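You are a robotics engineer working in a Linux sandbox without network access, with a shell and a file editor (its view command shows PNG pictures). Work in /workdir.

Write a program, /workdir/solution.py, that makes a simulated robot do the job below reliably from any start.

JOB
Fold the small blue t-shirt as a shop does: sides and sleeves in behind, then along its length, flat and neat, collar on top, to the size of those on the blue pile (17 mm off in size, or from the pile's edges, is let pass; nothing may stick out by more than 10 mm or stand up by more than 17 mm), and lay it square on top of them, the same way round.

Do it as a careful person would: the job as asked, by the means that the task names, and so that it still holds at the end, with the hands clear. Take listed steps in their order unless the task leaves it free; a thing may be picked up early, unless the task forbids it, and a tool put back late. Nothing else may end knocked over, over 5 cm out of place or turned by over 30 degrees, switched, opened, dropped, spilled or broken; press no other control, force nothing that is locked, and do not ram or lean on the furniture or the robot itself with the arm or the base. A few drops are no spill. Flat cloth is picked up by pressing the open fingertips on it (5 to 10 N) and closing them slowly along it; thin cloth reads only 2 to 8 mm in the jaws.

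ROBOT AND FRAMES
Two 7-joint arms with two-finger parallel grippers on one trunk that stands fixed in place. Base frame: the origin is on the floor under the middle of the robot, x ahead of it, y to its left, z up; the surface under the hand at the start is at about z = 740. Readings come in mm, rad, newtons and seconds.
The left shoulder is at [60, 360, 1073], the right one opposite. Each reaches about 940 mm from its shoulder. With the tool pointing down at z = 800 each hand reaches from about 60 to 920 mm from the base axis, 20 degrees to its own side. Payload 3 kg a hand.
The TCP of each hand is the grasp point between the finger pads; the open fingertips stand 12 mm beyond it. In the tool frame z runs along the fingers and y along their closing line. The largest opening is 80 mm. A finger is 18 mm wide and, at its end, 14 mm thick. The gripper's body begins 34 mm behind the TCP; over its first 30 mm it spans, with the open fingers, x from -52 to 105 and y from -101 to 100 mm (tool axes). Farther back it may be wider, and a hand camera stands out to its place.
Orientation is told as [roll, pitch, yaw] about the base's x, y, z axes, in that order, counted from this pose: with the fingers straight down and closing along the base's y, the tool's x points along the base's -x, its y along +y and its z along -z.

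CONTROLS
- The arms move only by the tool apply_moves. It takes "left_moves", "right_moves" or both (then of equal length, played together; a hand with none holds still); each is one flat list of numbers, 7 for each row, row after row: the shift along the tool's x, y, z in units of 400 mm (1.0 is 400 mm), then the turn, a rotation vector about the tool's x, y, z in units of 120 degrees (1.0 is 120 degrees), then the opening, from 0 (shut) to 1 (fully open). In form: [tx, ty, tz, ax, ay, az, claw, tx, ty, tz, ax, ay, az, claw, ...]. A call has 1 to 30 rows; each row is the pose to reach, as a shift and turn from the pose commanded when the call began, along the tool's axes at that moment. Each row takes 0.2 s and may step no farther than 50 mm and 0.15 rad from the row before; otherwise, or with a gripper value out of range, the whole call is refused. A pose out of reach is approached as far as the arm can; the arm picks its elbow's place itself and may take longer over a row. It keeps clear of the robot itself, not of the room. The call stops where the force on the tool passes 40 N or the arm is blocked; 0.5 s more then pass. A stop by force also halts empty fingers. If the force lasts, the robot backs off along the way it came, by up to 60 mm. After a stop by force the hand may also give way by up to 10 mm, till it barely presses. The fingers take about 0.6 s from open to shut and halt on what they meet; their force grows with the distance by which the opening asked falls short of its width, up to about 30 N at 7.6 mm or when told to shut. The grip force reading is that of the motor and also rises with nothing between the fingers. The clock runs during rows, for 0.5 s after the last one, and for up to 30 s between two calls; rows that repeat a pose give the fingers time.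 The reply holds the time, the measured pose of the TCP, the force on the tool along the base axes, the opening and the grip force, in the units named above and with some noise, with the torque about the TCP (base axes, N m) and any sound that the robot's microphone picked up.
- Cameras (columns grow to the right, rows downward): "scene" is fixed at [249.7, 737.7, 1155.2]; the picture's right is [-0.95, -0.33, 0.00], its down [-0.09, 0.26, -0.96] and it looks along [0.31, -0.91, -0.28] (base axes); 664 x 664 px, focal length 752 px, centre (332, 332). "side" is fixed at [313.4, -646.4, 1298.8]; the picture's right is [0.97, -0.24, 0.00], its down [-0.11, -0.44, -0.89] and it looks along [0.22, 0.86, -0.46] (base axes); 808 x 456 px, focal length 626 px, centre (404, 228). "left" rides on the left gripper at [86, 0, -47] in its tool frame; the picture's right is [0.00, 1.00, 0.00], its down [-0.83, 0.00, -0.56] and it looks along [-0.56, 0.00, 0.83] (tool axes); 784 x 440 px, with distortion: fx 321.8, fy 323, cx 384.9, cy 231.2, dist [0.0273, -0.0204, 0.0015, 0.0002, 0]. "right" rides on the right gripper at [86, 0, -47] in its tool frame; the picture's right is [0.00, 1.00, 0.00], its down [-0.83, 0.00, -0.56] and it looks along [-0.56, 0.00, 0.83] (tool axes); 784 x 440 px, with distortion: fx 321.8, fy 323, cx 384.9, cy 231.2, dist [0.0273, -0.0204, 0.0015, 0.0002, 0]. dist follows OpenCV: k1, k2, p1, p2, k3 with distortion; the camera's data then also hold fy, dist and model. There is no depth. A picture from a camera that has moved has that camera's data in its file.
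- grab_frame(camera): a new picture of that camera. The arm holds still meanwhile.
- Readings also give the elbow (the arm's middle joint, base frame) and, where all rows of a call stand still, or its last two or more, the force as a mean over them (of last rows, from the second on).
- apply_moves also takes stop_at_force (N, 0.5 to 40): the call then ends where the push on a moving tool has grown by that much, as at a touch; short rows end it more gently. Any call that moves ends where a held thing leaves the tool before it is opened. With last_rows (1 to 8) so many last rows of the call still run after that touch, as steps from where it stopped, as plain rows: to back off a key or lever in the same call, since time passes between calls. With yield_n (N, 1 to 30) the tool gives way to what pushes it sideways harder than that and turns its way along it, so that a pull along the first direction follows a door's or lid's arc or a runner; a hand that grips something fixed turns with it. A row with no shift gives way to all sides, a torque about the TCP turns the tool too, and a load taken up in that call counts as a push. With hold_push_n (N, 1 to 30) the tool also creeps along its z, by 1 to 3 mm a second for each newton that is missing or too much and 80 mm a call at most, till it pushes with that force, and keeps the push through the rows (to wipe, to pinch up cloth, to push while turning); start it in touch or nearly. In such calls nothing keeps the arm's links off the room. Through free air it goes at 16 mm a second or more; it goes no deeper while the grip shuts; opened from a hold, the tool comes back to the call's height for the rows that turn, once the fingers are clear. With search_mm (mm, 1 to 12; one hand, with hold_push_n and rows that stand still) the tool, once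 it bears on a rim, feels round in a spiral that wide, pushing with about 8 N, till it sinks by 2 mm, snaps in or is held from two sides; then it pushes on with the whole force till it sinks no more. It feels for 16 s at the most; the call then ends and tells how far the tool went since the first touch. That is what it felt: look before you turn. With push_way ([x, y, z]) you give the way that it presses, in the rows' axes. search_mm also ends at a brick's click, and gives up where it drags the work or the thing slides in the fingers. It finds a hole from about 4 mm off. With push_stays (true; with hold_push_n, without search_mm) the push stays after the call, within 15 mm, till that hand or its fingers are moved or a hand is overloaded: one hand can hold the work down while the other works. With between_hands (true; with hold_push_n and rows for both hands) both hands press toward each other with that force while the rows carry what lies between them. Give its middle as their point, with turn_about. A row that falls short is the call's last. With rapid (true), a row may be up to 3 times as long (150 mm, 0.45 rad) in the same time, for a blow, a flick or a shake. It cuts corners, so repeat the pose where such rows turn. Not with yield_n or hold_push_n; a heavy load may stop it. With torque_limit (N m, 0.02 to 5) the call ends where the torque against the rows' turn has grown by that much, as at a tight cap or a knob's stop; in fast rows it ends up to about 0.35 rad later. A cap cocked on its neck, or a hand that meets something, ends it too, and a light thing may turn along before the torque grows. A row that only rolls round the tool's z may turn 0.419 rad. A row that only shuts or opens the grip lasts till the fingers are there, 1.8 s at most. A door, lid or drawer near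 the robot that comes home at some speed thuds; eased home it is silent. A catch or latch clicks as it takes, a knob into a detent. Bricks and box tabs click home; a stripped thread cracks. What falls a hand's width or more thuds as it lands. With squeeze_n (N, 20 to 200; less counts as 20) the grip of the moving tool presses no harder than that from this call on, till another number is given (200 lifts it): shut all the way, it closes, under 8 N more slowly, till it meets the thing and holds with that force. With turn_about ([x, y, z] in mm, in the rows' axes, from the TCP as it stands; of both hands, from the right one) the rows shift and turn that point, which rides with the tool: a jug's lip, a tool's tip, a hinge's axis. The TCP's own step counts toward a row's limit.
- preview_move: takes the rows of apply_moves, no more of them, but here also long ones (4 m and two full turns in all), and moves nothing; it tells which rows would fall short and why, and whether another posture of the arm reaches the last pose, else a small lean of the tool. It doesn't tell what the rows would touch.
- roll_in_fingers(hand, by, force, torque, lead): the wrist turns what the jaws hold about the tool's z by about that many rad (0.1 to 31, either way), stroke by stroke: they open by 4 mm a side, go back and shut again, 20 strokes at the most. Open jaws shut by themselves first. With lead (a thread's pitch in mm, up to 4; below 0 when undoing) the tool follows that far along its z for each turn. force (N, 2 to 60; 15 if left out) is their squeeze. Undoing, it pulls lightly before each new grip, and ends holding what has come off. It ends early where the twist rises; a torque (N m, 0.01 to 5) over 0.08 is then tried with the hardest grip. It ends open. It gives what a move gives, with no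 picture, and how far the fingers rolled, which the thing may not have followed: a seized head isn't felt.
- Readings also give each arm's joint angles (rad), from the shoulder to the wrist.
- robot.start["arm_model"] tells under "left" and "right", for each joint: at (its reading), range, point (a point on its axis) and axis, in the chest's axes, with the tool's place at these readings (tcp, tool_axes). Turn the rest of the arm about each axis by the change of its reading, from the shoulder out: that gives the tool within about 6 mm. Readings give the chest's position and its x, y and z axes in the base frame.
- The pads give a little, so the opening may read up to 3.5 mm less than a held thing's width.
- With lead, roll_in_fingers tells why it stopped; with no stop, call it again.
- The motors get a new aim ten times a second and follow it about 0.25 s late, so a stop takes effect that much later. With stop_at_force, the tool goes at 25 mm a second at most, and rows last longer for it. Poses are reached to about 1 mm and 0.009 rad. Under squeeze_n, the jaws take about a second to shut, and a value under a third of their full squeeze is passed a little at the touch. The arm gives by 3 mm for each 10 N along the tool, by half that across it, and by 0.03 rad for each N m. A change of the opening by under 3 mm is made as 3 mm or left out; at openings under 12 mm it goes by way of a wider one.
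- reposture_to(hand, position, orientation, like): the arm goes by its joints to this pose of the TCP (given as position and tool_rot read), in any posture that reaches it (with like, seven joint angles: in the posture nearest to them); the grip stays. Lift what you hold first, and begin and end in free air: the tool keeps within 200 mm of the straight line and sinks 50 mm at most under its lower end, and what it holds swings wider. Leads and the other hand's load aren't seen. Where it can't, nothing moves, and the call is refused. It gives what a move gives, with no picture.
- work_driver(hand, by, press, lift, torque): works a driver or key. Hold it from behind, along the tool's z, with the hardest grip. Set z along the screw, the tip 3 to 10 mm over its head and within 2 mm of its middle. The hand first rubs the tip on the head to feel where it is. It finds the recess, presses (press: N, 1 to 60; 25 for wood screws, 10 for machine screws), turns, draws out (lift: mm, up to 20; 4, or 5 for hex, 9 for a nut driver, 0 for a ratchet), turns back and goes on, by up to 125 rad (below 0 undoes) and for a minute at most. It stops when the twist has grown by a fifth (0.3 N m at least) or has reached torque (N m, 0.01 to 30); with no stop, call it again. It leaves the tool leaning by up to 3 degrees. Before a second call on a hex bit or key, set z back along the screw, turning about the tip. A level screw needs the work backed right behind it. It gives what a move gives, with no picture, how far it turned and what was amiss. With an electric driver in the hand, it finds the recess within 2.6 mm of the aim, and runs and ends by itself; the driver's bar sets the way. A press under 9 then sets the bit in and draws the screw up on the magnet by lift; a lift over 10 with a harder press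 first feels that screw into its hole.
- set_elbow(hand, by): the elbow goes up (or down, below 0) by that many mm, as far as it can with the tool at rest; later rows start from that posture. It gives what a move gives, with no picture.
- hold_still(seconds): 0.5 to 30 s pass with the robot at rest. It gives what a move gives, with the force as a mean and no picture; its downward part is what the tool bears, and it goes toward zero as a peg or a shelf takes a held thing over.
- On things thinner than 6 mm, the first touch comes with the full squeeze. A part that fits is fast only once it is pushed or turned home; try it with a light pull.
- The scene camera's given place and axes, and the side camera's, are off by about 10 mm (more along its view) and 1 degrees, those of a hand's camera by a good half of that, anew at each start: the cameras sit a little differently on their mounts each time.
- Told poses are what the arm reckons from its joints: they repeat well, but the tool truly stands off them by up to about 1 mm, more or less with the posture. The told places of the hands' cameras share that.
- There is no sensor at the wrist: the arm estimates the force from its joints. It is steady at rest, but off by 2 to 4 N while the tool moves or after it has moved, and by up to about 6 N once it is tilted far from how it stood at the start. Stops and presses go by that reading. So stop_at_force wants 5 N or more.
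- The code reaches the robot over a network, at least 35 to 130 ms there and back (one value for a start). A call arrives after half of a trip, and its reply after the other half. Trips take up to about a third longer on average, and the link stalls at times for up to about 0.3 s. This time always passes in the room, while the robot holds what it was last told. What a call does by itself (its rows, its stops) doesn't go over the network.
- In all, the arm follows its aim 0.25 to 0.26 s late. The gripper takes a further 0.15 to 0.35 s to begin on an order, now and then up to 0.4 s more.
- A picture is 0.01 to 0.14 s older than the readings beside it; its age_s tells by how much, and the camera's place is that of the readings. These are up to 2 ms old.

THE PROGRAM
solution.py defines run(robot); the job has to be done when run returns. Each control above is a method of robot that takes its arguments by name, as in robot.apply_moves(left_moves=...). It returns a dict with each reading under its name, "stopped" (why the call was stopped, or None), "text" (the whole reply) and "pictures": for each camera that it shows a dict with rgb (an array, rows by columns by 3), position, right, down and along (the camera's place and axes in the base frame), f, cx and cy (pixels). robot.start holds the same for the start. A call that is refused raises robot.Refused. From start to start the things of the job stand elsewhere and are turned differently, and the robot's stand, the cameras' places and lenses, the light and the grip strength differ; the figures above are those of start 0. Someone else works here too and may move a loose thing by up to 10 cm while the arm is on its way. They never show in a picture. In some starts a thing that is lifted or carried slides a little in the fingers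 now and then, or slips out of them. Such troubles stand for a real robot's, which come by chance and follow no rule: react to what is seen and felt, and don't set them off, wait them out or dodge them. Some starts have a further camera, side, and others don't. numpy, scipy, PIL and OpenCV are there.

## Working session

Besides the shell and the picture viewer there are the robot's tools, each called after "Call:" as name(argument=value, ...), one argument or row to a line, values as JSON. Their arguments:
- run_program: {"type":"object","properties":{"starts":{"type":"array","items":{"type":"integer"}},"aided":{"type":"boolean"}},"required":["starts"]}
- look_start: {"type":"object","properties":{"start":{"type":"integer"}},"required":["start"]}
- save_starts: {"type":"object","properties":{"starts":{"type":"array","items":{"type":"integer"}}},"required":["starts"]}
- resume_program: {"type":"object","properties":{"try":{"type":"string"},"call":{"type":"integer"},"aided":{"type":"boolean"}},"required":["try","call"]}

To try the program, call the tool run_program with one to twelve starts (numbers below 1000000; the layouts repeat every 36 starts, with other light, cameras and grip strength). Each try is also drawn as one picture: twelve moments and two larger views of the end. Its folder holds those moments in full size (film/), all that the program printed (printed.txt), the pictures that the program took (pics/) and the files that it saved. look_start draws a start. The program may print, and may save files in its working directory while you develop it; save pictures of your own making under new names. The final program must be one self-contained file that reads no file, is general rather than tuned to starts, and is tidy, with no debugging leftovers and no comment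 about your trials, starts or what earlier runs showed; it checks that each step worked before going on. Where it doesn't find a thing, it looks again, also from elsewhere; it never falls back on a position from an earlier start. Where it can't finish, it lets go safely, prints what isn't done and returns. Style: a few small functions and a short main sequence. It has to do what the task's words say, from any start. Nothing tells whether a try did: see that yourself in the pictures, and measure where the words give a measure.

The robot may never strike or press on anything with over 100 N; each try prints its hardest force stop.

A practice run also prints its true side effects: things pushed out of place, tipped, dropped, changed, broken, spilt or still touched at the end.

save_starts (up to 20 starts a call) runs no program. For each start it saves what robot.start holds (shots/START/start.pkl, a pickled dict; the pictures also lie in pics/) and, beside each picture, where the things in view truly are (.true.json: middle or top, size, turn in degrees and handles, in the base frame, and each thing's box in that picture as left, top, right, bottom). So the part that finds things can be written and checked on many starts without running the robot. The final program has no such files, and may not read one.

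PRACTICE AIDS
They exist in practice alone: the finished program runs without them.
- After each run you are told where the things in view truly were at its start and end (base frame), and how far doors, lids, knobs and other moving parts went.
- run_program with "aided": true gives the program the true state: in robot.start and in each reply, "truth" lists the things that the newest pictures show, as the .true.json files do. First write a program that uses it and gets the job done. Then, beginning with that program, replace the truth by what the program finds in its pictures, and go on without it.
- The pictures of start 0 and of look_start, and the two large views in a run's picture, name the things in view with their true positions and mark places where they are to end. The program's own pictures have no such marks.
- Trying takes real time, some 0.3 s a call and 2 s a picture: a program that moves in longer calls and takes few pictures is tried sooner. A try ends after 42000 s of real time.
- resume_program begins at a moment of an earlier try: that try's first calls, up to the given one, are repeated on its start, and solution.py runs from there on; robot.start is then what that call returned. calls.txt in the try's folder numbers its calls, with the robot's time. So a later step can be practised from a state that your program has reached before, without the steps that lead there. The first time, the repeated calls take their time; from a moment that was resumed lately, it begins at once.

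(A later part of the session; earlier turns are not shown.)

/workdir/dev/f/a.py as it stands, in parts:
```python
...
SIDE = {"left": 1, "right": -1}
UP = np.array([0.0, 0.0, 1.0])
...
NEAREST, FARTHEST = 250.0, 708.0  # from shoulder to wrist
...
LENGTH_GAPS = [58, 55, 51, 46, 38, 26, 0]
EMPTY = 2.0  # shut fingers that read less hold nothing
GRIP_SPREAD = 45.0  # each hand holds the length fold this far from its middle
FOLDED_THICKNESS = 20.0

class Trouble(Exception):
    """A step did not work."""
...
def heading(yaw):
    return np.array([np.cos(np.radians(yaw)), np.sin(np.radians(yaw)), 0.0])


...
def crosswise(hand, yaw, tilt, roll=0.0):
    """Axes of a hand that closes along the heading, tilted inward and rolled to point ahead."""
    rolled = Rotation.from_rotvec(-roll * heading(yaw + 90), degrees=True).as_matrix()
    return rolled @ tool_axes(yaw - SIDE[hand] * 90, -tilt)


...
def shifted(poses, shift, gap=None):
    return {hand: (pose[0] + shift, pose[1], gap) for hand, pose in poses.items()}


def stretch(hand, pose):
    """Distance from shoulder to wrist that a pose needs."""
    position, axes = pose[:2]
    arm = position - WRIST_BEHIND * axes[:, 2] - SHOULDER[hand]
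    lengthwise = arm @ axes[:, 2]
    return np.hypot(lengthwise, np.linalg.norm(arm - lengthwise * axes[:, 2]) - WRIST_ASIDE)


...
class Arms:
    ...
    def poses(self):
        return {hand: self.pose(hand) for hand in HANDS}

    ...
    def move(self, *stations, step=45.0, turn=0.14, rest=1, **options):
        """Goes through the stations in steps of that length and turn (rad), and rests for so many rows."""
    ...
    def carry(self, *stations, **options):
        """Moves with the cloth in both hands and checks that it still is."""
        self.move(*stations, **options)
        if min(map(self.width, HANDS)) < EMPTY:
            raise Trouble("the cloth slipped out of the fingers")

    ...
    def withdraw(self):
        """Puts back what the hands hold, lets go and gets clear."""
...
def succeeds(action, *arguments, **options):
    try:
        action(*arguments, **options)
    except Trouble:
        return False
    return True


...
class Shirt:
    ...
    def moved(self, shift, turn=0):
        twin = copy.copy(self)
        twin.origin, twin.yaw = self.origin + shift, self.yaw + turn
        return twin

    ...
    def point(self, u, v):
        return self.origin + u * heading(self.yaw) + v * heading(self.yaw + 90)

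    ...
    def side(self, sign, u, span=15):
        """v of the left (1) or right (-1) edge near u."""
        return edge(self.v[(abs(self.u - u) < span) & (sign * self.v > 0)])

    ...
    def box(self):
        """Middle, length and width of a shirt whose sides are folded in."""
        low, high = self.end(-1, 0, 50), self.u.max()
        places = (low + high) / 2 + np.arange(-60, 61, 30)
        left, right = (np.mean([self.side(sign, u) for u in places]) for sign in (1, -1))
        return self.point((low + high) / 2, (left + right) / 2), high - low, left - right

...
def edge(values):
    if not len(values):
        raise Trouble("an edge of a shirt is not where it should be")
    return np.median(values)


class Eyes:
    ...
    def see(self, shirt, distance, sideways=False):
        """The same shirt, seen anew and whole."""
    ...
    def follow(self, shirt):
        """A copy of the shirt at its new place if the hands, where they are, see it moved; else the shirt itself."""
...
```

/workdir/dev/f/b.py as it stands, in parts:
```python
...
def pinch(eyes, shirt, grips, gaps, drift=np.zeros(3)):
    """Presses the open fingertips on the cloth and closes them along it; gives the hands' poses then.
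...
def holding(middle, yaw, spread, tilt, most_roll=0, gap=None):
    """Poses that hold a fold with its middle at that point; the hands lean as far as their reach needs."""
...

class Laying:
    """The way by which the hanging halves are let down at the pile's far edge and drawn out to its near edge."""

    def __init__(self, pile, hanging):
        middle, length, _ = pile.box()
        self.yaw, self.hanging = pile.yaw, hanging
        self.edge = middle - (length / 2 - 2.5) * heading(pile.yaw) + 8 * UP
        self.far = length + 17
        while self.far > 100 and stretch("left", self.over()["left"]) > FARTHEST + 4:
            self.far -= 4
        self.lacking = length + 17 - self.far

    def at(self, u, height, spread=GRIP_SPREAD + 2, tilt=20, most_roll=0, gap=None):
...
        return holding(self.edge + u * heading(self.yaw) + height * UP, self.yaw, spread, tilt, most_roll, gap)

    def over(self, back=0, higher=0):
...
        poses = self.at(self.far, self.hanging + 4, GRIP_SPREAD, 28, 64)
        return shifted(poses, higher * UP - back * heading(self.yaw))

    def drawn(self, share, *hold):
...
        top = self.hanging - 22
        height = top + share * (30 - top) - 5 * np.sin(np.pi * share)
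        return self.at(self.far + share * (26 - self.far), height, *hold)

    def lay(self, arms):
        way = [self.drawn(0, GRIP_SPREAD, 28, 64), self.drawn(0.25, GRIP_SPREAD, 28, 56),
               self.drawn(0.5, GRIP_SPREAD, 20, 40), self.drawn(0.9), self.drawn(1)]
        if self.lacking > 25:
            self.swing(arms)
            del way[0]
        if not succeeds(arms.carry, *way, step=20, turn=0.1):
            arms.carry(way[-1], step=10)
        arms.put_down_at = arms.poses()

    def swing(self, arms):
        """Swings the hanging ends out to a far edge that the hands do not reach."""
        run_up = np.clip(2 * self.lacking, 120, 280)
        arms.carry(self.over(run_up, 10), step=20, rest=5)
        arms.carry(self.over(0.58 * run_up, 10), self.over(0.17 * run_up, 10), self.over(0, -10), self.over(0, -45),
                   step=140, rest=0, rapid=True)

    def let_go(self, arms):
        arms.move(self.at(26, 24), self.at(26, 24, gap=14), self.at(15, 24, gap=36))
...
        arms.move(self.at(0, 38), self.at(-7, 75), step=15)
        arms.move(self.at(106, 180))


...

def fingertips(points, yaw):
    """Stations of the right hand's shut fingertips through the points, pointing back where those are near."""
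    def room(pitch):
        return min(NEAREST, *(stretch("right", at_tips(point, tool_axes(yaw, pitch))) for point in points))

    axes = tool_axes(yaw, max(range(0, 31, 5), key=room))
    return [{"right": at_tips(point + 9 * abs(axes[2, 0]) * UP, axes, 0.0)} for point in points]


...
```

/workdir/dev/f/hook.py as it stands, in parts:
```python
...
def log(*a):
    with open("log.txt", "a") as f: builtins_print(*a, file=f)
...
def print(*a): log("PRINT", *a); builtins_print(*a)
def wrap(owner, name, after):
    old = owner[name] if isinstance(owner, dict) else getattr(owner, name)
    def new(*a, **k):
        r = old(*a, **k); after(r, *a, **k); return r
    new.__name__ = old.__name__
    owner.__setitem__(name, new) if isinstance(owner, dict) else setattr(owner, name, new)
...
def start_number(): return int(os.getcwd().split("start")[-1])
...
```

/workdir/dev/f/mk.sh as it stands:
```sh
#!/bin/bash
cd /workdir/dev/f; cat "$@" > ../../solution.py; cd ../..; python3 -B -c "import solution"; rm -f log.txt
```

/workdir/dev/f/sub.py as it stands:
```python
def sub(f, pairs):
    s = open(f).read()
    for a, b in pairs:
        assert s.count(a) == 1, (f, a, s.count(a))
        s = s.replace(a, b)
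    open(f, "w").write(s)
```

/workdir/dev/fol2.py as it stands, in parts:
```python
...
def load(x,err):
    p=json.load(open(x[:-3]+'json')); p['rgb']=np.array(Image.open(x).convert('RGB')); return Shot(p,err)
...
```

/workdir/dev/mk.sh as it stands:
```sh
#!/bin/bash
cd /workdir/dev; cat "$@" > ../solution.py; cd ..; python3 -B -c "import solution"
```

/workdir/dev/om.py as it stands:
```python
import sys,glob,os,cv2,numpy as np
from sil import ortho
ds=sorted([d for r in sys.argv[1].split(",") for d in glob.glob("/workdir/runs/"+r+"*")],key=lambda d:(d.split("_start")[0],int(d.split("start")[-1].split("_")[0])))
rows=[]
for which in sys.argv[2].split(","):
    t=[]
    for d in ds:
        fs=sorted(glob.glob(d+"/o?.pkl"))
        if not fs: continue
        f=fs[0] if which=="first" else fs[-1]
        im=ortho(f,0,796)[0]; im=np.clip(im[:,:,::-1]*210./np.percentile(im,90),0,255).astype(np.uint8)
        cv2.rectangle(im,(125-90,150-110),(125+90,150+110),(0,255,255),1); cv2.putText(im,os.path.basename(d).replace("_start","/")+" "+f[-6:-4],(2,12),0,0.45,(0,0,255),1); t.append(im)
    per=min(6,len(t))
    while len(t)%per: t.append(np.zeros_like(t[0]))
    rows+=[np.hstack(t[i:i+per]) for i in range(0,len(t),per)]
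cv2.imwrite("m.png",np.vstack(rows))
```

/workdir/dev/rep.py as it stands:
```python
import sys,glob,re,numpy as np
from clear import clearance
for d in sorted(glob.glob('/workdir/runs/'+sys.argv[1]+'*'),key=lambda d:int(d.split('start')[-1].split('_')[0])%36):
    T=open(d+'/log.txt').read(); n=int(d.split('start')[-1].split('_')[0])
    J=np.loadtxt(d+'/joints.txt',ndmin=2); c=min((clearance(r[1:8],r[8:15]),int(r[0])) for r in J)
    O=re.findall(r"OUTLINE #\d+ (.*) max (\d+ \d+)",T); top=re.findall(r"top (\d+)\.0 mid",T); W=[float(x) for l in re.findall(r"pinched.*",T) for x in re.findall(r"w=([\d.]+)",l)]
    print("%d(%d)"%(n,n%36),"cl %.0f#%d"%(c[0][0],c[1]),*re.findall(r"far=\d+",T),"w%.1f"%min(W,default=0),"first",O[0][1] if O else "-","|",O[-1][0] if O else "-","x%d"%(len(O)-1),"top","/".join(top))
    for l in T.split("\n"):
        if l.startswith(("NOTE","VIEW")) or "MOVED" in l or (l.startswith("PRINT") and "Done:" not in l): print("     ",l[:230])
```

Call:
run_program(
  starts=[746,818,890,926,749,821,795,798,780],
  aided=true,
)

```text
start 746: the program ran to its end; ended at 274 s after 147 calls; force stops 0; side effects: none; picture: runs/033_start746/film.png
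truly, at the start (base frame, mm): small blue t-shirt middle [569.0, -108.0, 742.0], its own corners (two of the hem, then the upper outer ends) [[319.0, 29.0, 742.0], [360.0, -302.0, 742.0], [714.0, -344.0, 743.0], [652.0, 156.0, 743.0]], the middle of its top edge [770.0, -83.0, 742.0], 100% lying open; folded blue t-shirt middle [493.0, -517.0, 771.0], turned -81.0 degrees; folded blue t-shirt middle [504.0, -506.0, 750.0], turned -83.0 degrees; price card middle [732.0, -520.0, 769.0], turned -90.0 degrees; card holder middle [734.0, -520.0, 760.0], turned -90.0 degrees
truly, at the end (base frame, mm): small blue t-shirt middle [454.0, -517.0, 796.0], its own corners (two of the hem, then the upper outer ends) [[527.0, -494.0, 785.0], [548.0, -526.0, 786.0], [488.0, -454.0, 804.0], [482.0, -514.0, 791.0]], the middle of its top edge [563.0, -493.0, 783.0], 26% lying open; folded blue t-shirt middle [493.0, -517.0, 771.0], turned -81.0 degrees; price card middle [732.0, -520.0, 769.0], turned -90.0 degrees; folded blue t-shirt middle [504.0, -506.0, 750.0], turned -83.0 degrees; card holder middle [734.0, -520.0, 760.0], turned -90.0 degrees
Not done: the shirt does not lie neatly folded on the pile, as the shirt does not lie square on the pile (an edge is 22 mm off).

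start 818: the program ran to its end; ended at 235 s after 132 calls; force stops 0; side effects: none; picture: runs/033_start818/film.png
truly, at the start (base frame, mm): small blue t-shirt middle [569.0, -108.0, 742.0], its own corners (two of the hem, then the upper outer ends) [[319.0, 29.0, 742.0], [360.0, -302.0, 742.0], [714.0, -345.0, 743.0], [652.0, 156.0, 743.0]], the middle of its top edge [770.0, -84.0, 742.0], 100% lying open; folded blue t-shirt middle [493.0, -517.0, 771.0], turned -81.0 degrees; folded blue t-shirt middle [504.0, -506.0, 750.0], turned -83.0 degrees; price card middle [732.0, -520.0, 769.0], turned -90.0 degrees; card holder middle [734.0, -520.0, 760.0], turned -90.0 degrees
truly, at the end (base frame, mm): small blue t-shirt middle [543.0, -94.0, 761.0], its own corners (two of the hem, then the upper outer ends) [[515.0, -112.0, 742.0], [477.0, -222.0, 742.0], [548.0, -74.0, 752.0], [501.0, -88.0, 760.0]], the middle of its top edge [543.0, -137.0, 742.0], 21% lying open; folded blue t-shirt middle [493.0, -517.0, 771.0], turned -81.0 degrees; price card middle [732.0, -520.0, 769.0], turned -90.0 degrees; folded blue t-shirt middle [504.0, -506.0, 750.0], turned -83.0 degrees; card holder middle [734.0, -520.0, 760.0], turned -90.0 degrees
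fold_onto: a hand did not get where it was sent
fold_onto: the shirt does not lie at its full length
fold_onto: the shirt does not lie at its full length
Not done: the shirt does not lie neatly folded on the pile, as the shirt does not lie at its full length.

start 890: the program ran to its end; ended at 234 s after 132 calls; force stops 0; side effects: none; picture: runs/033_start890/film.png
truly, at the start (base frame, mm): small blue t-shirt middle [569.0, -108.0, 742.0], its own corners (two of the hem, then the upper outer ends) [[319.0, 29.0, 742.0], [360.0, -302.0, 742.0], [714.0, -344.0, 743.0], [652.0, 156.0, 743.0]], the middle of its top edge [770.0, -83.0, 742.0], 100% lying open; folded blue t-shirt middle [493.0, -517.0, 771.0], turned -81.0 degrees; folded blue t-shirt middle [504.0, -506.0, 750.0], turned -83.0 degrees; price card middle [732.0, -520.0, 769.0], turned -90.0 degrees; card holder middle [734.0, -520.0, 760.0], turned -90.0 degrees
truly, at the end (base frame, mm): small blue t-shirt middle [553.0, -97.0, 764.0], its own corners (two of the hem, then the upper outer ends) [[509.0, -123.0, 742.0], [481.0, -170.0, 742.0], [559.0, -59.0, 745.0], [539.0, -114.0, 746.0]], the middle of its top edge [527.0, -121.0, 742.0], 18% lying open; folded blue t-shirt middle [493.0, -517.0, 771.0], turned -81.0 degrees; price card middle [732.0, -520.0, 769.0], turned -90.0 degrees; folded blue t-shirt middle [504.0, -506.0, 750.0], turned -83.0 degrees; card holder middle [734.0, -520.0, 760.0], turned -90.0 degrees
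fold_onto: a hand did not get where it was sent
fold_onto: the shirt does not lie at its full length
fold_onto: the shirt does not lie at its full length
Not done: the shirt does not lie neatly folded on the pile, as the shirt does not lie at its full length.

start 926: the program ran to its end; ended at 217 s after 132 calls; force stops 0; side effects: none; picture: runs/033_start926/film.png
truly, at the start (base frame, mm): small blue t-shirt middle [569.0, -108.0, 742.0], its own corners (two of the hem, then the upper outer ends) [[319.0, 29.0, 742.0], [360.0, -302.0, 742.0], [714.0, -344.0, 743.0], [652.0, 156.0, 743.0]], the middle of its top edge [770.0, -83.0, 742.0], 100% lying open; folded blue t-shirt middle [493.0, -517.0, 771.0], turned -81.0 degrees; folded blue t-shirt middle [504.0, -506.0, 750.0], turned -83.0 degrees; price card middle [732.0, -520.0, 769.0], turned -90.0 degrees; card holder middle [734.0, -520.0, 760.0], turned -90.0 degrees
truly, at the end (base frame, mm): small blue t-shirt middle [563.0, -89.0, 761.0], its own corners (two of the hem, then the upper outer ends) [[476.0, -91.0, 742.0], [486.0, -168.0, 741.0], [578.0, -55.0, 741.0], [533.0, -97.0, 741.0]], the middle of its top edge [621.0, -125.0, 742.0], 23% lying open; folded blue t-shirt middle [493.0, -517.0, 771.0], turned -81.0 degrees; price card middle [732.0, -520.0, 769.0], turned -90.0 degrees; folded blue t-shirt middle [504.0, -506.0, 750.0], turned -83.0 degrees; card holder middle [734.0, -520.0, 760.0], turned -90.0 degrees
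fold_onto: a hand did not get where it was sent
fold_onto: the shirt does not lie at its full length
fold_onto: the shirt does not lie at its full length
Not done: the shirt does not lie neatly folded on the pile, as the shirt does not lie at its full length.

start 749: the program ran to its end; ended at 262 s after 145 calls; force stops 0; side effects: none; picture: runs/033_start749/film.png
truly, at the start (base frame, mm): small blue t-shirt middle [611.0, 143.0, 742.0], its own corners (two of the hem, then the upper outer ends) [[350.0, 258.0, 742.0], [419.0, -68.0, 742.0], [775.0, -81.0, 743.0], [671.0, 413.0, 742.0]], the middle of its top edge [809.0, 184.0, 742.0], 100% lying open; price card middle [732.0, -320.0, 769.0], turned -90.0 degrees; folded blue t-shirt middle [467.0, -272.0, 771.0], turned -112.0 degrees; card holder middle [734.0, -320.0, 760.0], turned -90.0 degrees; folded blue t-shirt middle [477.0, -268.0, 750.0], turned -114.0 degrees
truly, at the end (base frame, mm): small blue t-shirt middle [460.0, -270.0, 793.0], its own corners (two of the hem, then the upper outer ends) [[555.0, -288.0, 788.0], [535.0, -338.0, 785.0], [520.0, -242.0, 795.0], [503.0, -285.0, 787.0]], the middle of its top edge [563.0, -321.0, 783.0], 27% lying open; price card middle [732.0, -320.0, 769.0], turned -90.0 degrees; card holder middle [734.0, -320.0, 760.0], turned -90.0 degrees; folded blue t-shirt middle [467.0, -272.0, 771.0], turned -112.0 degrees; folded blue t-shirt middle [477.0, -268.0, 750.0], turned -114.0 degrees
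Done: the shirt lies folded on the pile.

start 821: the program ran to its end; ended at 278 s after 146 calls; force stops 0; side effects: none; picture: runs/033_start821/film.png
truly, at the start (base frame, mm): small blue t-shirt middle [611.0, 142.0, 742.0], its own corners (two of the hem, then the upper outer ends) [[350.0, 257.0, 742.0], [419.0, -68.0, 742.0], [775.0, -81.0, 743.0], [671.0, 413.0, 742.0]], the middle of its top edge [810.0, 184.0, 742.0], 100% lying open; folded blue t-shirt middle [467.0, -272.0, 771.0], turned -112.0 degrees; folded blue t-shirt middle [477.0, -268.0, 750.0], turned -114.0 degrees; price card middle [732.0, -320.0, 769.0], turned -90.0 degrees; card holder middle [734.0, -320.0, 760.0], turned -90.0 degrees
truly, at the end (base frame, mm): small blue t-shirt middle [458.0, -269.0, 793.0], its own corners (two of the hem, then the upper outer ends) [[550.0, -288.0, 786.0], [521.0, -373.0, 784.0], [510.0, -228.0, 795.0], [495.0, -298.0, 789.0]], the middle of its top edge [566.0, -310.0, 783.0], 28% lying open; price card middle [732.0, -320.0, 769.0], turned -90.0 degrees; card holder middle [734.0, -320.0, 760.0], turned -90.0 degrees; folded blue t-shirt middle [467.0, -272.0, 771.0], turned -112.0 degrees; folded blue t-shirt middle [477.0, -268.0, 750.0], turned -114.0 degrees
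Done: the shirt lies folded on the pile.

start 795: the program ran to its end; ended at 272 s after 141 calls; force stops 0; side effects: none; picture: runs/033_start795/film.png
truly, at the start (base frame, mm): small blue t-shirt middle [521.0, 35.0, 742.0], its own corners (two of the hem, then the upper outer ends) [[293.0, 206.0, 742.0], [286.0, -127.0, 742.0], [631.0, -220.0, 743.0], [641.0, 285.0, 743.0]], the middle of its top edge [724.0, 31.0, 742.0], 100% lying open; folded blue t-shirt middle [412.0, -348.0, 771.0], turned -110.0 degrees; folded blue t-shirt middle [421.0, -345.0, 750.0], turned -112.0 degrees; price card middle [682.0, -370.0, 769.0], turned -90.0 degrees; card holder middle [684.0, -370.0, 760.0], turned -90.0 degrees
truly, at the end (base frame, mm): small blue t-shirt middle [398.0, -343.0, 793.0], its own corners (two of the hem, then the upper outer ends) [[495.0, -358.0, 789.0], [471.0, -392.0, 793.0], [454.0, -304.0, 798.0], [421.0, -403.0, 792.0]], the middle of its top edge [504.0, -383.0, 783.0], 27% lying open; price card middle [682.0, -370.0, 769.0], turned -90.0 degrees; card holder middle [684.0, -370.0, 760.0], turned -90.0 degrees; folded blue t-shirt middle [412.0, -348.0, 771.0], turned -110.0 degrees; folded blue t-shirt middle [421.0, -345.0, 750.0], turned -112.0 degrees
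Done: the shirt lies folded on the pile.

start 798: the program ran to its end; ended at 274 s after 146 calls; force stops 0; side effects: none; picture: runs/033_start798/film.png
truly, at the start (base frame, mm): small blue t-shirt middle [515.0, -31.0, 742.0], its own corners (two of the hem, then the upper outer ends) [[276.0, 125.0, 742.0], [291.0, -207.0, 742.0], [641.0, -277.0, 743.0], [618.0, 227.0, 743.0]], the middle of its top edge [718.0, -21.0, 742.0], 100% lying open; price card middle [682.0, -420.0, 769.0], turned -90.0 degrees; card holder middle [684.0, -420.0, 760.0], turned -90.0 degrees; folded blue t-shirt middle [386.0, -425.0, 771.0], turned -87.0 degrees; folded blue t-shirt middle [397.0, -419.0, 750.0], turned -89.0 degrees
truly, at the end (base frame, mm): small blue t-shirt middle [379.0, -426.0, 793.0], its own corners (two of the hem, then the upper outer ends) [[471.0, -392.0, 791.0], [480.0, -478.0, 790.0], [418.0, -381.0, 796.0], [426.0, -429.0, 787.0]], the middle of its top edge [494.0, -414.0, 783.0], 28% lying open; price card middle [682.0, -420.0, 769.0], turned -90.0 degrees; card holder middle [684.0, -420.0, 760.0], turned -90.0 degrees; folded blue t-shirt middle [386.0, -425.0, 771.0], turned -87.0 degrees; folded blue t-shirt middle [397.0, -419.0, 750.0], turned -89.0 degrees
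Done: the shirt lies folded on the pile.

start 780: the program ran to its end; ended at 264 s after 146 calls; force stops 0; side effects: none; picture: runs/033_start780/film.png
truly, at the start (base frame, mm): small blue t-shirt middle [533.0, -102.0, 742.0], its own corners (two of the hem, then the upper outer ends) [[279.0, 28.0, 742.0], [329.0, -301.0, 742.0], [684.0, -334.0, 742.0], [609.0, 165.0, 743.0]], the middle of its top edge [734.0, -71.0, 742.0], 100% lying open; folded blue t-shirt middle [437.0, -493.0, 771.0], turned -108.0 degrees; folded blue t-shirt middle [446.0, -491.0, 750.0], turned -110.0 degrees; price card middle [682.0, -520.0, 769.0], turned -90.0 degrees; card holder middle [684.0, -520.0, 760.0], turned -90.0 degrees
truly, at the end (base frame, mm): small blue t-shirt middle [425.0, -487.0, 794.0], its own corners (two of the hem, then the upper outer ends) [[511.0, -484.0, 794.0], [482.0, -531.0, 783.0], [484.0, -454.0, 806.0], [457.0, -522.0, 798.0]], the middle of its top edge [529.0, -521.0, 783.0], 28% lying open; price card middle [682.0, -520.0, 769.0], turned -90.0 degrees; card holder middle [684.0, -520.0, 760.0], turned -90.0 degrees; folded blue t-shirt middle [437.0, -493.0, 771.0], turned -108.0 degrees; folded blue t-shirt middle [446.0, -491.0, 750.0], turned -110.0 degrees
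Done: the shirt lies folded on the pile.
```

```bash
cd /workdir/dev; python3 rep.py 033 | grep -vE "VIEW|PRINT" | cut -c1-200; grep -hE "LAG.*(swing|lay)" ../runs/033_start{746,780}/log.txt | cut -c1-200; for s in 746 818 780; do echo == $s; awk '$1>=108 && $1<=115' ../runs/033_start$s/joints.txt | awk '{printf "%s L", $1; for(i=2;i<=15;i++){printf " %.2f", $i; if(i==8) printf "  R"}; print ""}'; done; sed -n '108,116p' ../runs/033_start746/calls.txt | tr '\n' ';';  sed -n '108,116p' ../runs/033_start780/calls.txt | tr '\n' ';'
```

```text
795(3) cl 54#109 far=236 w3.9 first 92 95 | L 87 86 90 90 87 R 86 88 93 95 93 near -119 far 112 x1 top 27/27
798(6) cl 90#115 far=235 w4.1 first 95 102 | L 95 90 88 88 87 R 91 92 95 96 95 near -114 far 120 x2 top 29/33/33
780(24) cl 58#36 far=175 w3.1 first 101 93 | L 92 90 93 96 92 R 89 90 92 92 86 near -117 far 112 x2 top 32/32/32
746(26) cl 69#36 far=140 w3.1 first 101 88 | L 94 94 94 95 84 R 85 83 86 87 87 near -134 far 104 x2 top 36/36/36
      NOTE #112 apply_moves ['left : row 10 (row 10: the arm would meet the other arm; short by 17.0 mm and 0.0 rad)']
890(26) cl 68#36 w3.4 first - | - x-1 top 
      NOTE #112 apply_moves ['left : row 6 (row 6: the arm would meet the other arm; short by 8.0 mm and 0.0 rad)']
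926(26) cl 72#36 w3.2 first - | - x-1 top 
      NOTE #112 apply_moves ['left : row 10 (row 10: the arm would meet the other arm; short by 19.0 mm and 0.0 rad)']
818(26) cl 70#36 w3.3 first - | - x-1 top 
      NOTE #112 apply_moves ['left : row 9 (row 9: the arm would meet the other arm; short by 10.0 mm and 0.0 rad)']
749(29) cl 44#19 far=236 w3.6 first 87 101 | L 87 86 87 87 86 R 87 90 94 96 96 near -114 far 119 x2 top 30/31/31
821(29) cl 42#19 far=235 w4.0 first 94 101 | L 94 91 90 90 87 R 86 92 92 90 92 near -115 far 116 x2 top 27/36/36
LAG #112 carry swing {'step': 20, 'rest': 5} {'left': [16.9, 2.0, -1.1], 'right': [0.5, 0.5, 0.5]}
== 746
108 L 0.24 0.17 0.42 2.12 0.52 0.57 -1.20  R -1.15 1.07 1.64 2.20 -0.75 0.98 -0.84
109 L 1.41 1.40 -0.96 0.75 0.11 0.04 -0.32  R -1.90 1.43 1.62 2.00 -0.50 1.39 -1.92
112 L 1.91 1.37 -1.21 1.19 0.25 0.05 -0.21  R -2.48 1.42 1.72 2.33 -0.42 1.58 -2.05
113 L 1.38 1.52 -1.06 0.67 0.17 0.03 -0.24  R -1.91 1.38 1.52 2.03 -0.48 1.31 -2.00
114 L 1.11 1.46 0.22 0.68 0.33 0.19 -0.67  R -1.99 1.32 1.24 2.11 -0.63 1.37 -1.95
115 L 1.12 1.45 0.22 0.72 0.34 0.14 -0.66  R -2.00 1.31 1.22 2.12 -0.63 1.38 -1.97
== 818
108 L 0.14 0.18 0.52 2.13 0.49 0.57 -1.18  R -1.17 1.06 1.65 2.23 -0.74 0.96 -0.84
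109 L 1.42 1.38 -0.95 0.78 0.03 0.03 -0.26  R -1.93 1.44 1.63 2.02 -0.50 1.39 -1.91
112 L 1.90 1.36 -1.19 1.19 0.19 0.05 -0.17  R -2.45 1.42 1.72 2.31 -0.43 1.58 -2.05
113 L 0.39 0.70 0.30 2.04 0.34 0.18 -1.17  R -0.65 0.93 0.88 2.20 -0.85 0.43 -0.88
114 L 0.39 0.70 0.31 2.05 0.34 0.18 -1.17  R -0.65 0.92 0.89 2.20 -0.85 0.43 -0.88
115 L 0.39 0.41 0.30 2.10 0.32 0.41 -1.07  R -0.91 0.76 1.24 2.28 -0.64 0.63 -0.96
== 780
108 L 0.24 0.06 0.45 2.25 0.59 0.55 -1.20  R -1.22 0.98 1.68 2.32 -0.66 0.90 -0.87
109 L 1.07 1.19 -0.01 0.80 -0.10 0.04 -1.06  R -2.27 1.37 1.71 2.45 -0.80 0.98 -1.38
112 L 1.41 0.83 -0.32 1.49 0.07 -0.25 -0.97  R -2.69 1.51 1.83 2.76 -0.75 1.12 -1.43
113 L 1.07 1.31 -0.03 0.69 -0.08 0.02 -1.07  R -2.26 1.38 1.60 2.47 -0.87 0.92 -1.41
114 L 1.04 1.21 0.23 0.88 0.04 0.80 -0.80  R -2.43 1.09 1.34 2.78 -1.21 0.87 -1.20
115 L 1.06 1.18 0.19 0.94 0.09 0.78 -0.81  R -2.45 1.09 1.32 2.80 -1.26 0.86 -1.19
108 181.4 s apply_moves;109 184.9 s apply_moves;110 185.0 s grab_frame;111 185.1 s grab_frame;112 187.9 s apply_moves;113 189.2 s apply_moves;114 192.8 s apply_moves;115 199.0 s apply_moves;116 200.8 s apply_moves;108 181.1 s apply_moves;109 184.6 s apply_moves;110 184.7 s grab_frame;111 184.8 s grab_frame;112 187.9 s apply_moves;113 189.3 s apply_moves;114 193.3 s apply_moves;115 195.1 s apply_moves;116 196.9 s apply_moves;
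```

```bash
cd /workdir/dev/f; python3 -B - <<'E'
from sub import sub
sub("a.py", [
("GRIP_SPREAD = 45.0  # each hand holds the length fold this far from its middle\n", "GRIP_SPREADS = range(45, 71, 5)  # how far from its middle each hand may hold the length fold\n"),
])
s = open("b.py").read()
a, b = s.index("class Laying:"), s.index("def fingertips(")
s = s[:a] + '''class Laying:
    """The way by which the hanging halves are let down at the pile's far edge and drawn out to its near edge."""

    def __init__(self, pile, spread):
        middle, length, _ = pile.box()
        self.yaw, self.spread, self.hanging = pile.yaw, spread, length + 7.5
        self.edge = middle - (length / 2 - 2.5) * heading(pile.yaw) + 8 * UP
        self.far = length + 17
        while self.far > 100 and stretch("left", self.over()["left"]) > FARTHEST + 4:
            self.far -= 4
        self.lacking = length + 17 - self.far

    def at(self, u, height, taut=2, tilt=20, most_roll=0, gap=None):
        """Poses that hold the fold so far beyond the near edge and so high above it."""
        middle = self.edge + u * heading(self.yaw) + height * UP
        return holding(middle, self.yaw, self.spread + taut, tilt, most_roll, gap)

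    def over(self, back=0, higher=0):
        """Poses in which the ends hang just over the far edge, or as near to it as the hands reach."""
        return shifted(self.at(self.far, self.hanging + 4, 0, 28, 64), higher * UP - back * heading(self.yaw))

    def drawn(self, share, *hold):
        """Poses after that share of the way from the far edge down to the near one."""
        top = self.hanging - 22
        height = top + share * (30 - top) - 5 * np.sin(np.pi * share)
        return self.at(self.far + share * (26 - self.far), height, *hold)

    def lay(self, arms):
        way = [self.drawn(0, 0, 28, 64), self.drawn(0.25, 0, 28, 56), self.drawn(0.5, 0, 20, 40),
               self.drawn(0.9), self.drawn(1)]
        if self.lacking > 25:
            self.swing(arms)
            del way[0]
        if not succeeds(arms.carry, *way, step=20, turn=0.1):
            arms.carry(way[-1], step=10)
        arms.put_down_at = arms.poses()

    def swing(self, arms):
        """Swings the hanging ends out to a far edge that the hands do not reach."""
        arms.carry(self.over(120, 10), step=20, rest=5)
        arms.carry(self.over(70, 10), self.over(20, 10), self.over(0, -10), self.over(0, -45),
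                   step=140, rest=0, rapid=True)

    def let_go(self, arms):
        arms.move(self.at(26, 24), self.at(26, 24, gap=14), self.at(15, 24, gap=36))
        arms.put_down_at = None
        arms.move(self.at(0, 38), self.at(-7, 75), step=15)
        arms.move(self.at(106, 180))


def grip_spread(pile):
    """The narrowest grip with which the left hand comes within a swing of the pile's far edge."""
    return min(GRIP_SPREADS, key=lambda spread: max(Laying(pile, spread).lacking, 50))


def carry_over(eyes, pile, spread):
    """Carries the hanging shirt over the pile, which it follows where two looks agree that it was moved."""
    def look_at(pile, back=0):
        eyes.arms.carry(Laying(pile, spread).over(back), step=35)
        return eyes.follow(pile)

    found = look_at(pile)
    if found is not pile:
        if np.linalg.norm(look_at(pile, 70).origin - found.origin) < 20:
            pile = look_at(found)
        eyes.arms.carry(Laying(pile, spread).over(), step=25, rest=4)
    return pile


def fold_onto(eyes, shirt, pile):
    """Folds the shirt along its length and lays it on the pile; gives the pile as it then stands."""
    arms, pile = eyes.arms, eyes.see(pile, 340, sideways=True)
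    shirt, spread = eyes.see(shirt, 380, sideways=True), grip_spread(pile)
    hanging = Laying(pile, spread).hanging
    if shirt.box()[1] < 1.8 * hanging:
        raise Trouble("the shirt does not lie at its full length")
    u = shirt.u.max() - hanging
    middle = shirt.point(u, (shirt.side(1, u, 40) + shirt.side(-1, u, 40)) / 2) + 2 * UP
    pinch(eyes, shirt, {hand: (middle + SIDE[hand] * spread * heading(shirt.yaw + 90), crosswise(hand, shirt.yaw, 20))
                        for hand in ("right", "left")}, LENGTH_GAPS)
    top = np.r_[middle[:2], pile.origin[2] + hanging + 12]
    arms.carry(holding(middle + 100 * UP, shirt.yaw, spread, 20), holding(top, shirt.yaw, spread, 28), step=30)
    pile = carry_over(eyes, pile, spread)
    laying = Laying(pile, spread)
    laying.lay(arms)
    if not succeeds(laying.let_go, arms):
        arms.withdraw()
    return pile


''' + s[b:]
open("b.py", "w").write(s)
E
cat > t_far.py <<'E'


_spread = grip_spread
def grip_spread(pile):
    s = {746: 70, 782: 70, 818: 62, 854: 62, 734: 65, 780: 65, 741: 60, 756: 70}.get(start_number(), _spread(pile))
    log("PRINT spread", s, "own", _spread(pile), "lacking", Laying(pile, s).lacking); return s
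def ends(tag, arms, l):
    arms.state = dict(arms.state, truth=arms.robot.grab_frame(camera="right").get("truth")); ST["n"] += 1
    for t in arms.state["truth"] or []:
        if t["name"].startswith("small"): log("PRINT ends", tag, [(np.array([heading(l.yaw), heading(l.yaw + 90), UP]) @ (np.array(p) - l.edge)).round().astype(int).tolist() for p in t["own_corners"][:2] + [v for k, v in t.items() if "top" in k and np.size(v) == 3]])
wrap(Laying, "swing", lambda r, l, a: ends("swung", a, l))
E
awk 'length > 120 {print FILENAME": "FNR": "length}' a.py b.py; ./mk.sh a.py b.py hook.py t_far.py; python3 -c "
import json; print(json.load(open('/workdir/shots/0/pics/000_right.true.json')) if 0 else '')"; ls /workdir/shots/0 /workdir/shots/0/pics | head -20 | tr '\n' ' '
```

```text
/workdir/shots/0: pics start.pkl  /workdir/shots/0/pics: 000_left.json 000_left.png 000_left.true.json 000_right.json 000_right.png 000_right.true.json 000_scene.json 000_scene.png 000_scene.true.json 000_side.json 000_side.png 000_side.true.json 
```

Call:
run_program(
  starts=[746,782,818,854,734,780,741,756],
  aided=true,
)

```text
start 746: the program ran to its end; ended at 290 s after 151 calls; force stops 0; side effects: none; picture: runs/034_start746/film.png
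truly, at the start (base frame, mm): small blue t-shirt middle [569.0, -108.0, 742.0], its own corners (two of the hem, then the upper outer ends) [[319.0, 29.0, 742.0], [360.0, -302.0, 742.0], [714.0, -344.0, 743.0], [652.0, 156.0, 743.0]], the middle of its top edge [770.0, -83.0, 742.0], 100% lying open; folded blue t-shirt middle [493.0, -517.0, 771.0], turned -81.0 degrees; folded blue t-shirt middle [504.0, -506.0, 750.0], turned -83.0 degrees; price card middle [732.0, -520.0, 769.0], turned -90.0 degrees; card holder middle [734.0, -520.0, 760.0], turned -90.0 degrees
truly, at the end (base frame, mm): small blue t-shirt middle [482.0, -520.0, 793.0], its own corners (two of the hem, then the upper outer ends) [[569.0, -478.0, 792.0], [582.0, -564.0, 795.0], [524.0, -489.0, 796.0], [531.0, -533.0, 787.0]], the middle of its top edge [594.0, -499.0, 783.0], 28% lying open; folded blue t-shirt middle [493.0, -524.0, 771.0], turned -83.0 degrees; price card middle [732.0, -520.0, 769.0], turned -90.0 degrees; folded blue t-shirt middle [504.0, -514.0, 750.0], turned -85.0 degrees; card holder middle [734.0, -520.0, 760.0], turned -90.0 degrees
Done: the shirt lies folded on the pile.

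start 782: the program ran to its end; ended at 287 s after 152 calls; force stops 0; side effects: none; picture: runs/034_start782/film.png
truly, at the start (base frame, mm): small blue t-shirt middle [569.0, -108.0, 742.0], its own corners (two of the hem, then the upper outer ends) [[319.0, 29.0, 742.0], [360.0, -302.0, 742.0], [714.0, -344.0, 743.0], [652.0, 156.0, 743.0]], the middle of its top edge [770.0, -83.0, 742.0], 100% lying open; folded blue t-shirt middle [493.0, -517.0, 771.0], turned -81.0 degrees; folded blue t-shirt middle [504.0, -506.0, 750.0], turned -83.0 degrees; price card middle [732.0, -520.0, 769.0], turned -90.0 degrees; card holder middle [734.0, -520.0, 760.0], turned -90.0 degrees
truly, at the end (base frame, mm): small blue t-shirt middle [484.0, -519.0, 793.0], its own corners (two of the hem, then the upper outer ends) [[567.0, -406.0, 780.0], [592.0, -570.0, 784.0], [522.0, -467.0, 797.0], [533.0, -517.0, 787.0]], the middle of its top edge [597.0, -505.0, 783.0], 29% lying open; folded blue t-shirt middle [491.0, -523.0, 771.0], turned -84.0 degrees; price card middle [732.0, -520.0, 769.0], turned -90.0 degrees; folded blue t-shirt middle [503.0, -514.0, 750.0], turned -87.0 degrees; card holder middle [734.0, -520.0, 760.0], turned -90.0 degrees
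Done: the shirt lies folded on the pile.

start 818: the program ran to its end; ended at 286 s after 151 calls; force stops 0; side effects: none; picture: runs/034_start818/film.png
truly, at the start (base frame, mm): small blue t-shirt middle [569.0, -108.0, 742.0], its own corners (two of the hem, then the upper outer ends) [[319.0, 29.0, 742.0], [360.0, -302.0, 742.0], [714.0, -345.0, 743.0], [652.0, 156.0, 743.0]], the middle of its top edge [770.0, -84.0, 742.0], 100% lying open; folded blue t-shirt middle [493.0, -517.0, 771.0], turned -81.0 degrees; folded blue t-shirt middle [504.0, -506.0, 750.0], turned -83.0 degrees; price card middle [732.0, -520.0, 769.0], turned -90.0 degrees; card holder middle [734.0, -520.0, 760.0], turned -90.0 degrees
truly, at the end (base frame, mm): small blue t-shirt middle [481.0, -519.0, 793.0], its own corners (two of the hem, then the upper outer ends) [[570.0, -475.0, 786.0], [581.0, -538.0, 785.0], [517.0, -469.0, 801.0], [543.0, -502.0, 788.0]], the middle of its top edge [593.0, -508.0, 783.0], 28% lying open; folded blue t-shirt middle [493.0, -524.0, 771.0], turned -82.0 degrees; price card middle [732.0, -520.0, 769.0], turned -90.0 degrees; folded blue t-shirt middle [504.0, -513.0, 750.0], turned -84.0 degrees; card holder middle [734.0, -520.0, 760.0], turned -90.0 degrees
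Done: the shirt lies folded on the pile.

start 854: the program ran to its end; ended at 287 s after 150 calls; force stops 0; side effects: none; picture: runs/034_start854/film.png
truly, at the start (base frame, mm): small blue t-shirt middle [569.0, -108.0, 742.0], its own corners (two of the hem, then the upper outer ends) [[319.0, 29.0, 742.0], [360.0, -302.0, 742.0], [714.0, -344.0, 743.0], [652.0, 156.0, 743.0]], the middle of its top edge [770.0, -83.0, 742.0], 100% lying open; folded blue t-shirt middle [493.0, -517.0, 771.0], turned -81.0 degrees; folded blue t-shirt middle [504.0, -506.0, 750.0], turned -83.0 degrees; price card middle [732.0, -520.0, 769.0], turned -90.0 degrees; card holder middle [734.0, -520.0, 760.0], turned -90.0 degrees
truly, at the end (base frame, mm): small blue t-shirt middle [482.0, -517.0, 793.0], its own corners (two of the hem, then the upper outer ends) [[574.0, -467.0, 787.0], [575.0, -529.0, 786.0], [524.0, -473.0, 798.0], [523.0, -516.0, 788.0]], the middle of its top edge [590.0, -500.0, 783.0], 28% lying open; folded blue t-shirt middle [493.0, -521.0, 771.0], turned -82.0 degrees; price card middle [732.0, -520.0, 769.0], turned -90.0 degrees; folded blue t-shirt middle [504.0, -511.0, 750.0], turned -85.0 degrees; card holder middle [734.0, -520.0, 760.0], turned -90.0 degrees
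Done: the shirt lies folded on the pile.

start 734: the program ran to its end; ended at 280 s after 151 calls; force stops 0; side effects: none; picture: runs/034_start734/film.png
truly, at the start (base frame, mm): small blue t-shirt middle [577.0, -82.0, 742.0], its own corners (two of the hem, then the upper outer ends) [[338.0, 72.0, 742.0], [354.0, -260.0, 742.0], [704.0, -329.0, 743.0], [679.0, 175.0, 743.0]], the middle of its top edge [780.0, -72.0, 742.0], 100% lying open; folded blue t-shirt middle [497.0, -461.0, 771.0], turned -107.0 degrees; folded blue t-shirt middle [507.0, -460.0, 750.0], turned -109.0 degrees; price card middle [732.0, -470.0, 769.0], turned -90.0 degrees; card holder middle [734.0, -470.0, 760.0], turned -90.0 degrees
truly, at the end (base frame, mm): small blue t-shirt middle [484.0, -457.0, 794.0], its own corners (two of the hem, then the upper outer ends) [[588.0, -456.0, 786.0], [564.0, -513.0, 788.0], [531.0, -438.0, 796.0], [527.0, -486.0, 796.0]], the middle of its top edge [592.0, -488.0, 783.0], 28% lying open; folded blue t-shirt middle [493.0, -466.0, 771.0], turned -109.0 degrees; price card middle [732.0, -470.0, 769.0], turned -90.0 degrees; folded blue t-shirt middle [503.0, -464.0, 750.0], turned -111.0 degrees; card holder middle [734.0, -470.0, 760.0], turned -90.0 degrees
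Done: the shirt lies folded on the pile.

start 780: the program ran to its end; ended at 275 s after 149 calls; force stops 0; side effects: none; picture: runs/034_start780/film.png
truly, at the start (base frame, mm): small blue t-shirt middle [533.0, -102.0, 742.0], its own corners (two of the hem, then the upper outer ends) [[279.0, 28.0, 742.0], [329.0, -301.0, 742.0], [684.0, -334.0, 742.0], [609.0, 165.0, 743.0]], the middle of its top edge [734.0, -71.0, 742.0], 100% lying open; folded blue t-shirt middle [437.0, -493.0, 771.0], turned -108.0 degrees; folded blue t-shirt middle [446.0, -491.0, 750.0], turned -110.0 degrees; price card middle [682.0, -520.0, 769.0], turned -90.0 degrees; card holder middle [684.0, -520.0, 760.0], turned -90.0 degrees
truly, at the end (base frame, mm): small blue t-shirt middle [426.0, -488.0, 793.0], its own corners (two of the hem, then the upper outer ends) [[523.0, -489.0, 793.0], [501.0, -535.0, 789.0], [480.0, -455.0, 800.0], [468.0, -529.0, 795.0]], the middle of its top edge [532.0, -524.0, 783.0], 28% lying open; price card middle [682.0, -520.0, 769.0], turned -90.0 degrees; card holder middle [684.0, -520.0, 760.0], turned -90.0 degrees; folded blue t-shirt middle [437.0, -493.0, 771.0], turned -108.0 degrees; folded blue t-shirt middle [446.0, -491.0, 750.0], turned -110.0 degrees
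Done: the shirt lies folded on the pile.

start 741: the program ran to its end; ended at 296 s after 148 calls; force stops 0; side effects: none; picture: runs/034_start741/film.png
truly, at the start (base frame, mm): small blue t-shirt middle [516.0, -80.0, 742.0], its own corners (two of the hem, then the upper outer ends) [[273.0, 69.0, 742.0], [298.0, -263.0, 742.0], [649.0, -324.0, 743.0], [612.0, 180.0, 743.0]], the middle of its top edge [718.0, -65.0, 742.0], 100% lying open; folded blue t-shirt middle [454.0, -495.0, 771.0], turned -91.0 degrees; folded blue t-shirt middle [464.0, -493.0, 750.0], turned -94.0 degrees; price card middle [682.0, -520.0, 769.0], turned -90.0 degrees; card holder middle [684.0, -520.0, 760.0], turned -90.0 degrees
truly, at the end (base frame, mm): small blue t-shirt middle [447.0, -495.0, 792.0], its own corners (two of the hem, then the upper outer ends) [[544.0, -413.0, 786.0], [540.0, -525.0, 785.0], [489.0, -447.0, 800.0], [499.0, -506.0, 789.0]], the middle of its top edge [559.0, -514.0, 783.0], 29% lying open; price card middle [682.0, -520.0, 769.0], turned -90.0 degrees; card holder middle [684.0, -520.0, 760.0], turned -90.0 degrees; folded blue t-shirt middle [454.0, -502.0, 771.0], turned -93.0 degrees; folded blue t-shirt middle [464.0, -500.0, 750.0], turned -95.0 degrees
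Done: the shirt lies folded on the pile.

start 756: the program ran to its end; ended at 318 s after 157 calls; force stops 0; side effects: none; picture: runs/034_start756/film.png
truly, at the start (base frame, mm): small blue t-shirt middle [561.0, 7.0, 742.0], its own corners (two of the hem, then the upper outer ends) [[288.0, 90.0, 742.0], [395.0, -225.0, 742.0], [751.0, -195.0, 743.0], [588.0, 283.0, 743.0]], the middle of its top edge [753.0, 73.0, 742.0], 100% lying open; folded blue t-shirt middle [423.0, -412.0, 771.0], turned -66.0 degrees; folded blue t-shirt middle [430.0, -405.0, 750.0], turned -69.0 degrees; price card middle [682.0, -420.0, 769.0], turned -90.0 degrees; card holder middle [684.0, -420.0, 760.0], turned -90.0 degrees
truly, at the end (base frame, mm): small blue t-shirt middle [417.0, -415.0, 793.0], its own corners (two of the hem, then the upper outer ends) [[499.0, -345.0, 786.0], [531.0, -433.0, 795.0], [445.0, -357.0, 801.0], [483.0, -427.0, 787.0]], the middle of its top edge [518.0, -369.0, 784.0], 28% lying open; price card middle [682.0, -420.0, 769.0], turned -90.0 degrees; card holder middle [684.0, -420.0, 760.0], turned -90.0 degrees; folded blue t-shirt middle [423.0, -416.0, 771.0], turned -69.0 degrees; folded blue t-shirt middle [431.0, -408.0, 750.0], turned -71.0 degrees
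fold_side: a move was refused (it found no way there; nothing moved)
Done: the shirt lies folded on the pile.
```

```bash
cd /workdir/dev; python3 rep.py 034 | grep -vE "VIEW" | cut -c1-170; python3 om.py 034 first,last; grep -hE "LAG|PUSHED" ../runs/034_start{818,734}/log.txt | grep -v pinch | cut -c1-160; grep -B4 -A3 "refused" ../runs/034_start756/log.txt | cut -c1-160
```

```text
756(0) cl 58#97 far=236 w4.0 first 106 101 | L 93 94 93 92 91 R 87 90 94 97 97 near -115 far 116 x2 top 26/31/35
      PRINT fold_side: a move was refused (it found no way there; nothing moved)
      PRINT spread 70 own 45 lacking 0.0
734(14) cl 87#36 far=187 w3.8 first 108 95 | L 87 89 90 91 90 R 92 95 94 93 94 near -120 far 113 x2 top 28/37/37
      PRINT spread 65 own 65 lacking 48.0
      PRINT ends swung [[201, 31, 4], [197, -21, 1]]
741(21) cl 53#36 far=224 w3.3 first 113 95 | L 87 89 91 94 93 R 94 97 97 96 95 near -115 far 119 x2 top 28/31/31
      PRINT spread 60 own 45 lacking 12.0
780(24) cl 60#36 far=195 w3.9 first 102 97 | L 93 93 94 96 94 R 94 92 94 93 94 near -118 far 113 x2 top 27/31/31
      PRINT spread 65 own 60 lacking 40.0
      PRINT ends swung [[190, 30, 0], [191, -23, 0]]
854(26) cl 74#36 far=191 w3.8 first 105 94 | L 91 93 95 93 90 R 93 93 95 95 93 near -119 far 111 x2 top 27/33/33
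      PRINT spread 62 own 65 lacking 44.0
      PRINT ends swung [[202, 36, 1], [195, -22, 1]]
782(26) cl 70#36 far=202 w3.4 first 112 103 | L 90 90 92 96 98 R 89 92 98 101 98 near -119 far 115 x2 top 29/37/36
      PRINT spread 70 own 65 lacking 32.0
      PRINT ends swung [[214, 90, -23], [223, -56, -9]]
746(26) cl 72#36 far=200 w3.5 first 109 101 | L 89 89 90 91 91 R 92 93 95 99 98 near -120 far 115 x2 top 26/31/32
      PRINT spread 70 own 65 lacking 36.0
      PRINT ends swung [[195, 30, 2], [214, -45, 3]]
818(26) cl 71#36 far=183 w3.7 first 104 97 | L 86 88 91 94 92 R 94 96 98 98 94 near -120 far 114 x2 top 27/34/34
      PRINT spread 62 own 65 lacking 52.0
      PRINT ends swung [[193, 34, 2], [205, -30, 2]]
PUSHED #130 [[-42, 99], [-4, 104], [26, 103], [56, 102]]
PUSHED #136 [[-15, -100], [15, -102], [48, -102], [78, -105]]
PUSHED #130 [[-54, 97], [-24, 102], [6, 107], [37, 108], [73, 103]]
PUSHED #136 [[-86, -98], [-45, -100], [-15, -100], [16, -101], [52, -102], [82, -100]]
pinched  #64 t=99 rt=205 | l [690. 144. 755.] w=4.2 | r [331.  21. 755.] w=4.4
REPOSTURE left [-0.14, 0.05, -0.06, 2.11, 0.0, 0.98, -0.21]
SEE #73 o=[608.  52. 746.] yaw=18.9 u=[-288 155] v=[-251 91] L [79. 80. 83. 85. 88.] R [153. 155. 158. 236. 141.]
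SEE #76 o=[608.  52. 746.] yaw=19.1 u=[-288 155] v=[-251 91] L [80. 80. 83. 85. 88.] R [153. 155. 158. 237. 142.]
PRINT fold_side: a move was refused (it found no way there; nothing moved)
SEE #83 o=[608.  52. 746.] yaw=19.0 u=[-288 154] v=[-251 90] L [80. 80. 83. 85. 88.] R [152. 155. 157. 235. 147.]
REPOSTURE right [-0.11, 1.1, 0.96, 1.29, -1.01, 1.06, 0.61]
FOLLOW #89 same best 560 here 560 else 427 at 0 3 0
```

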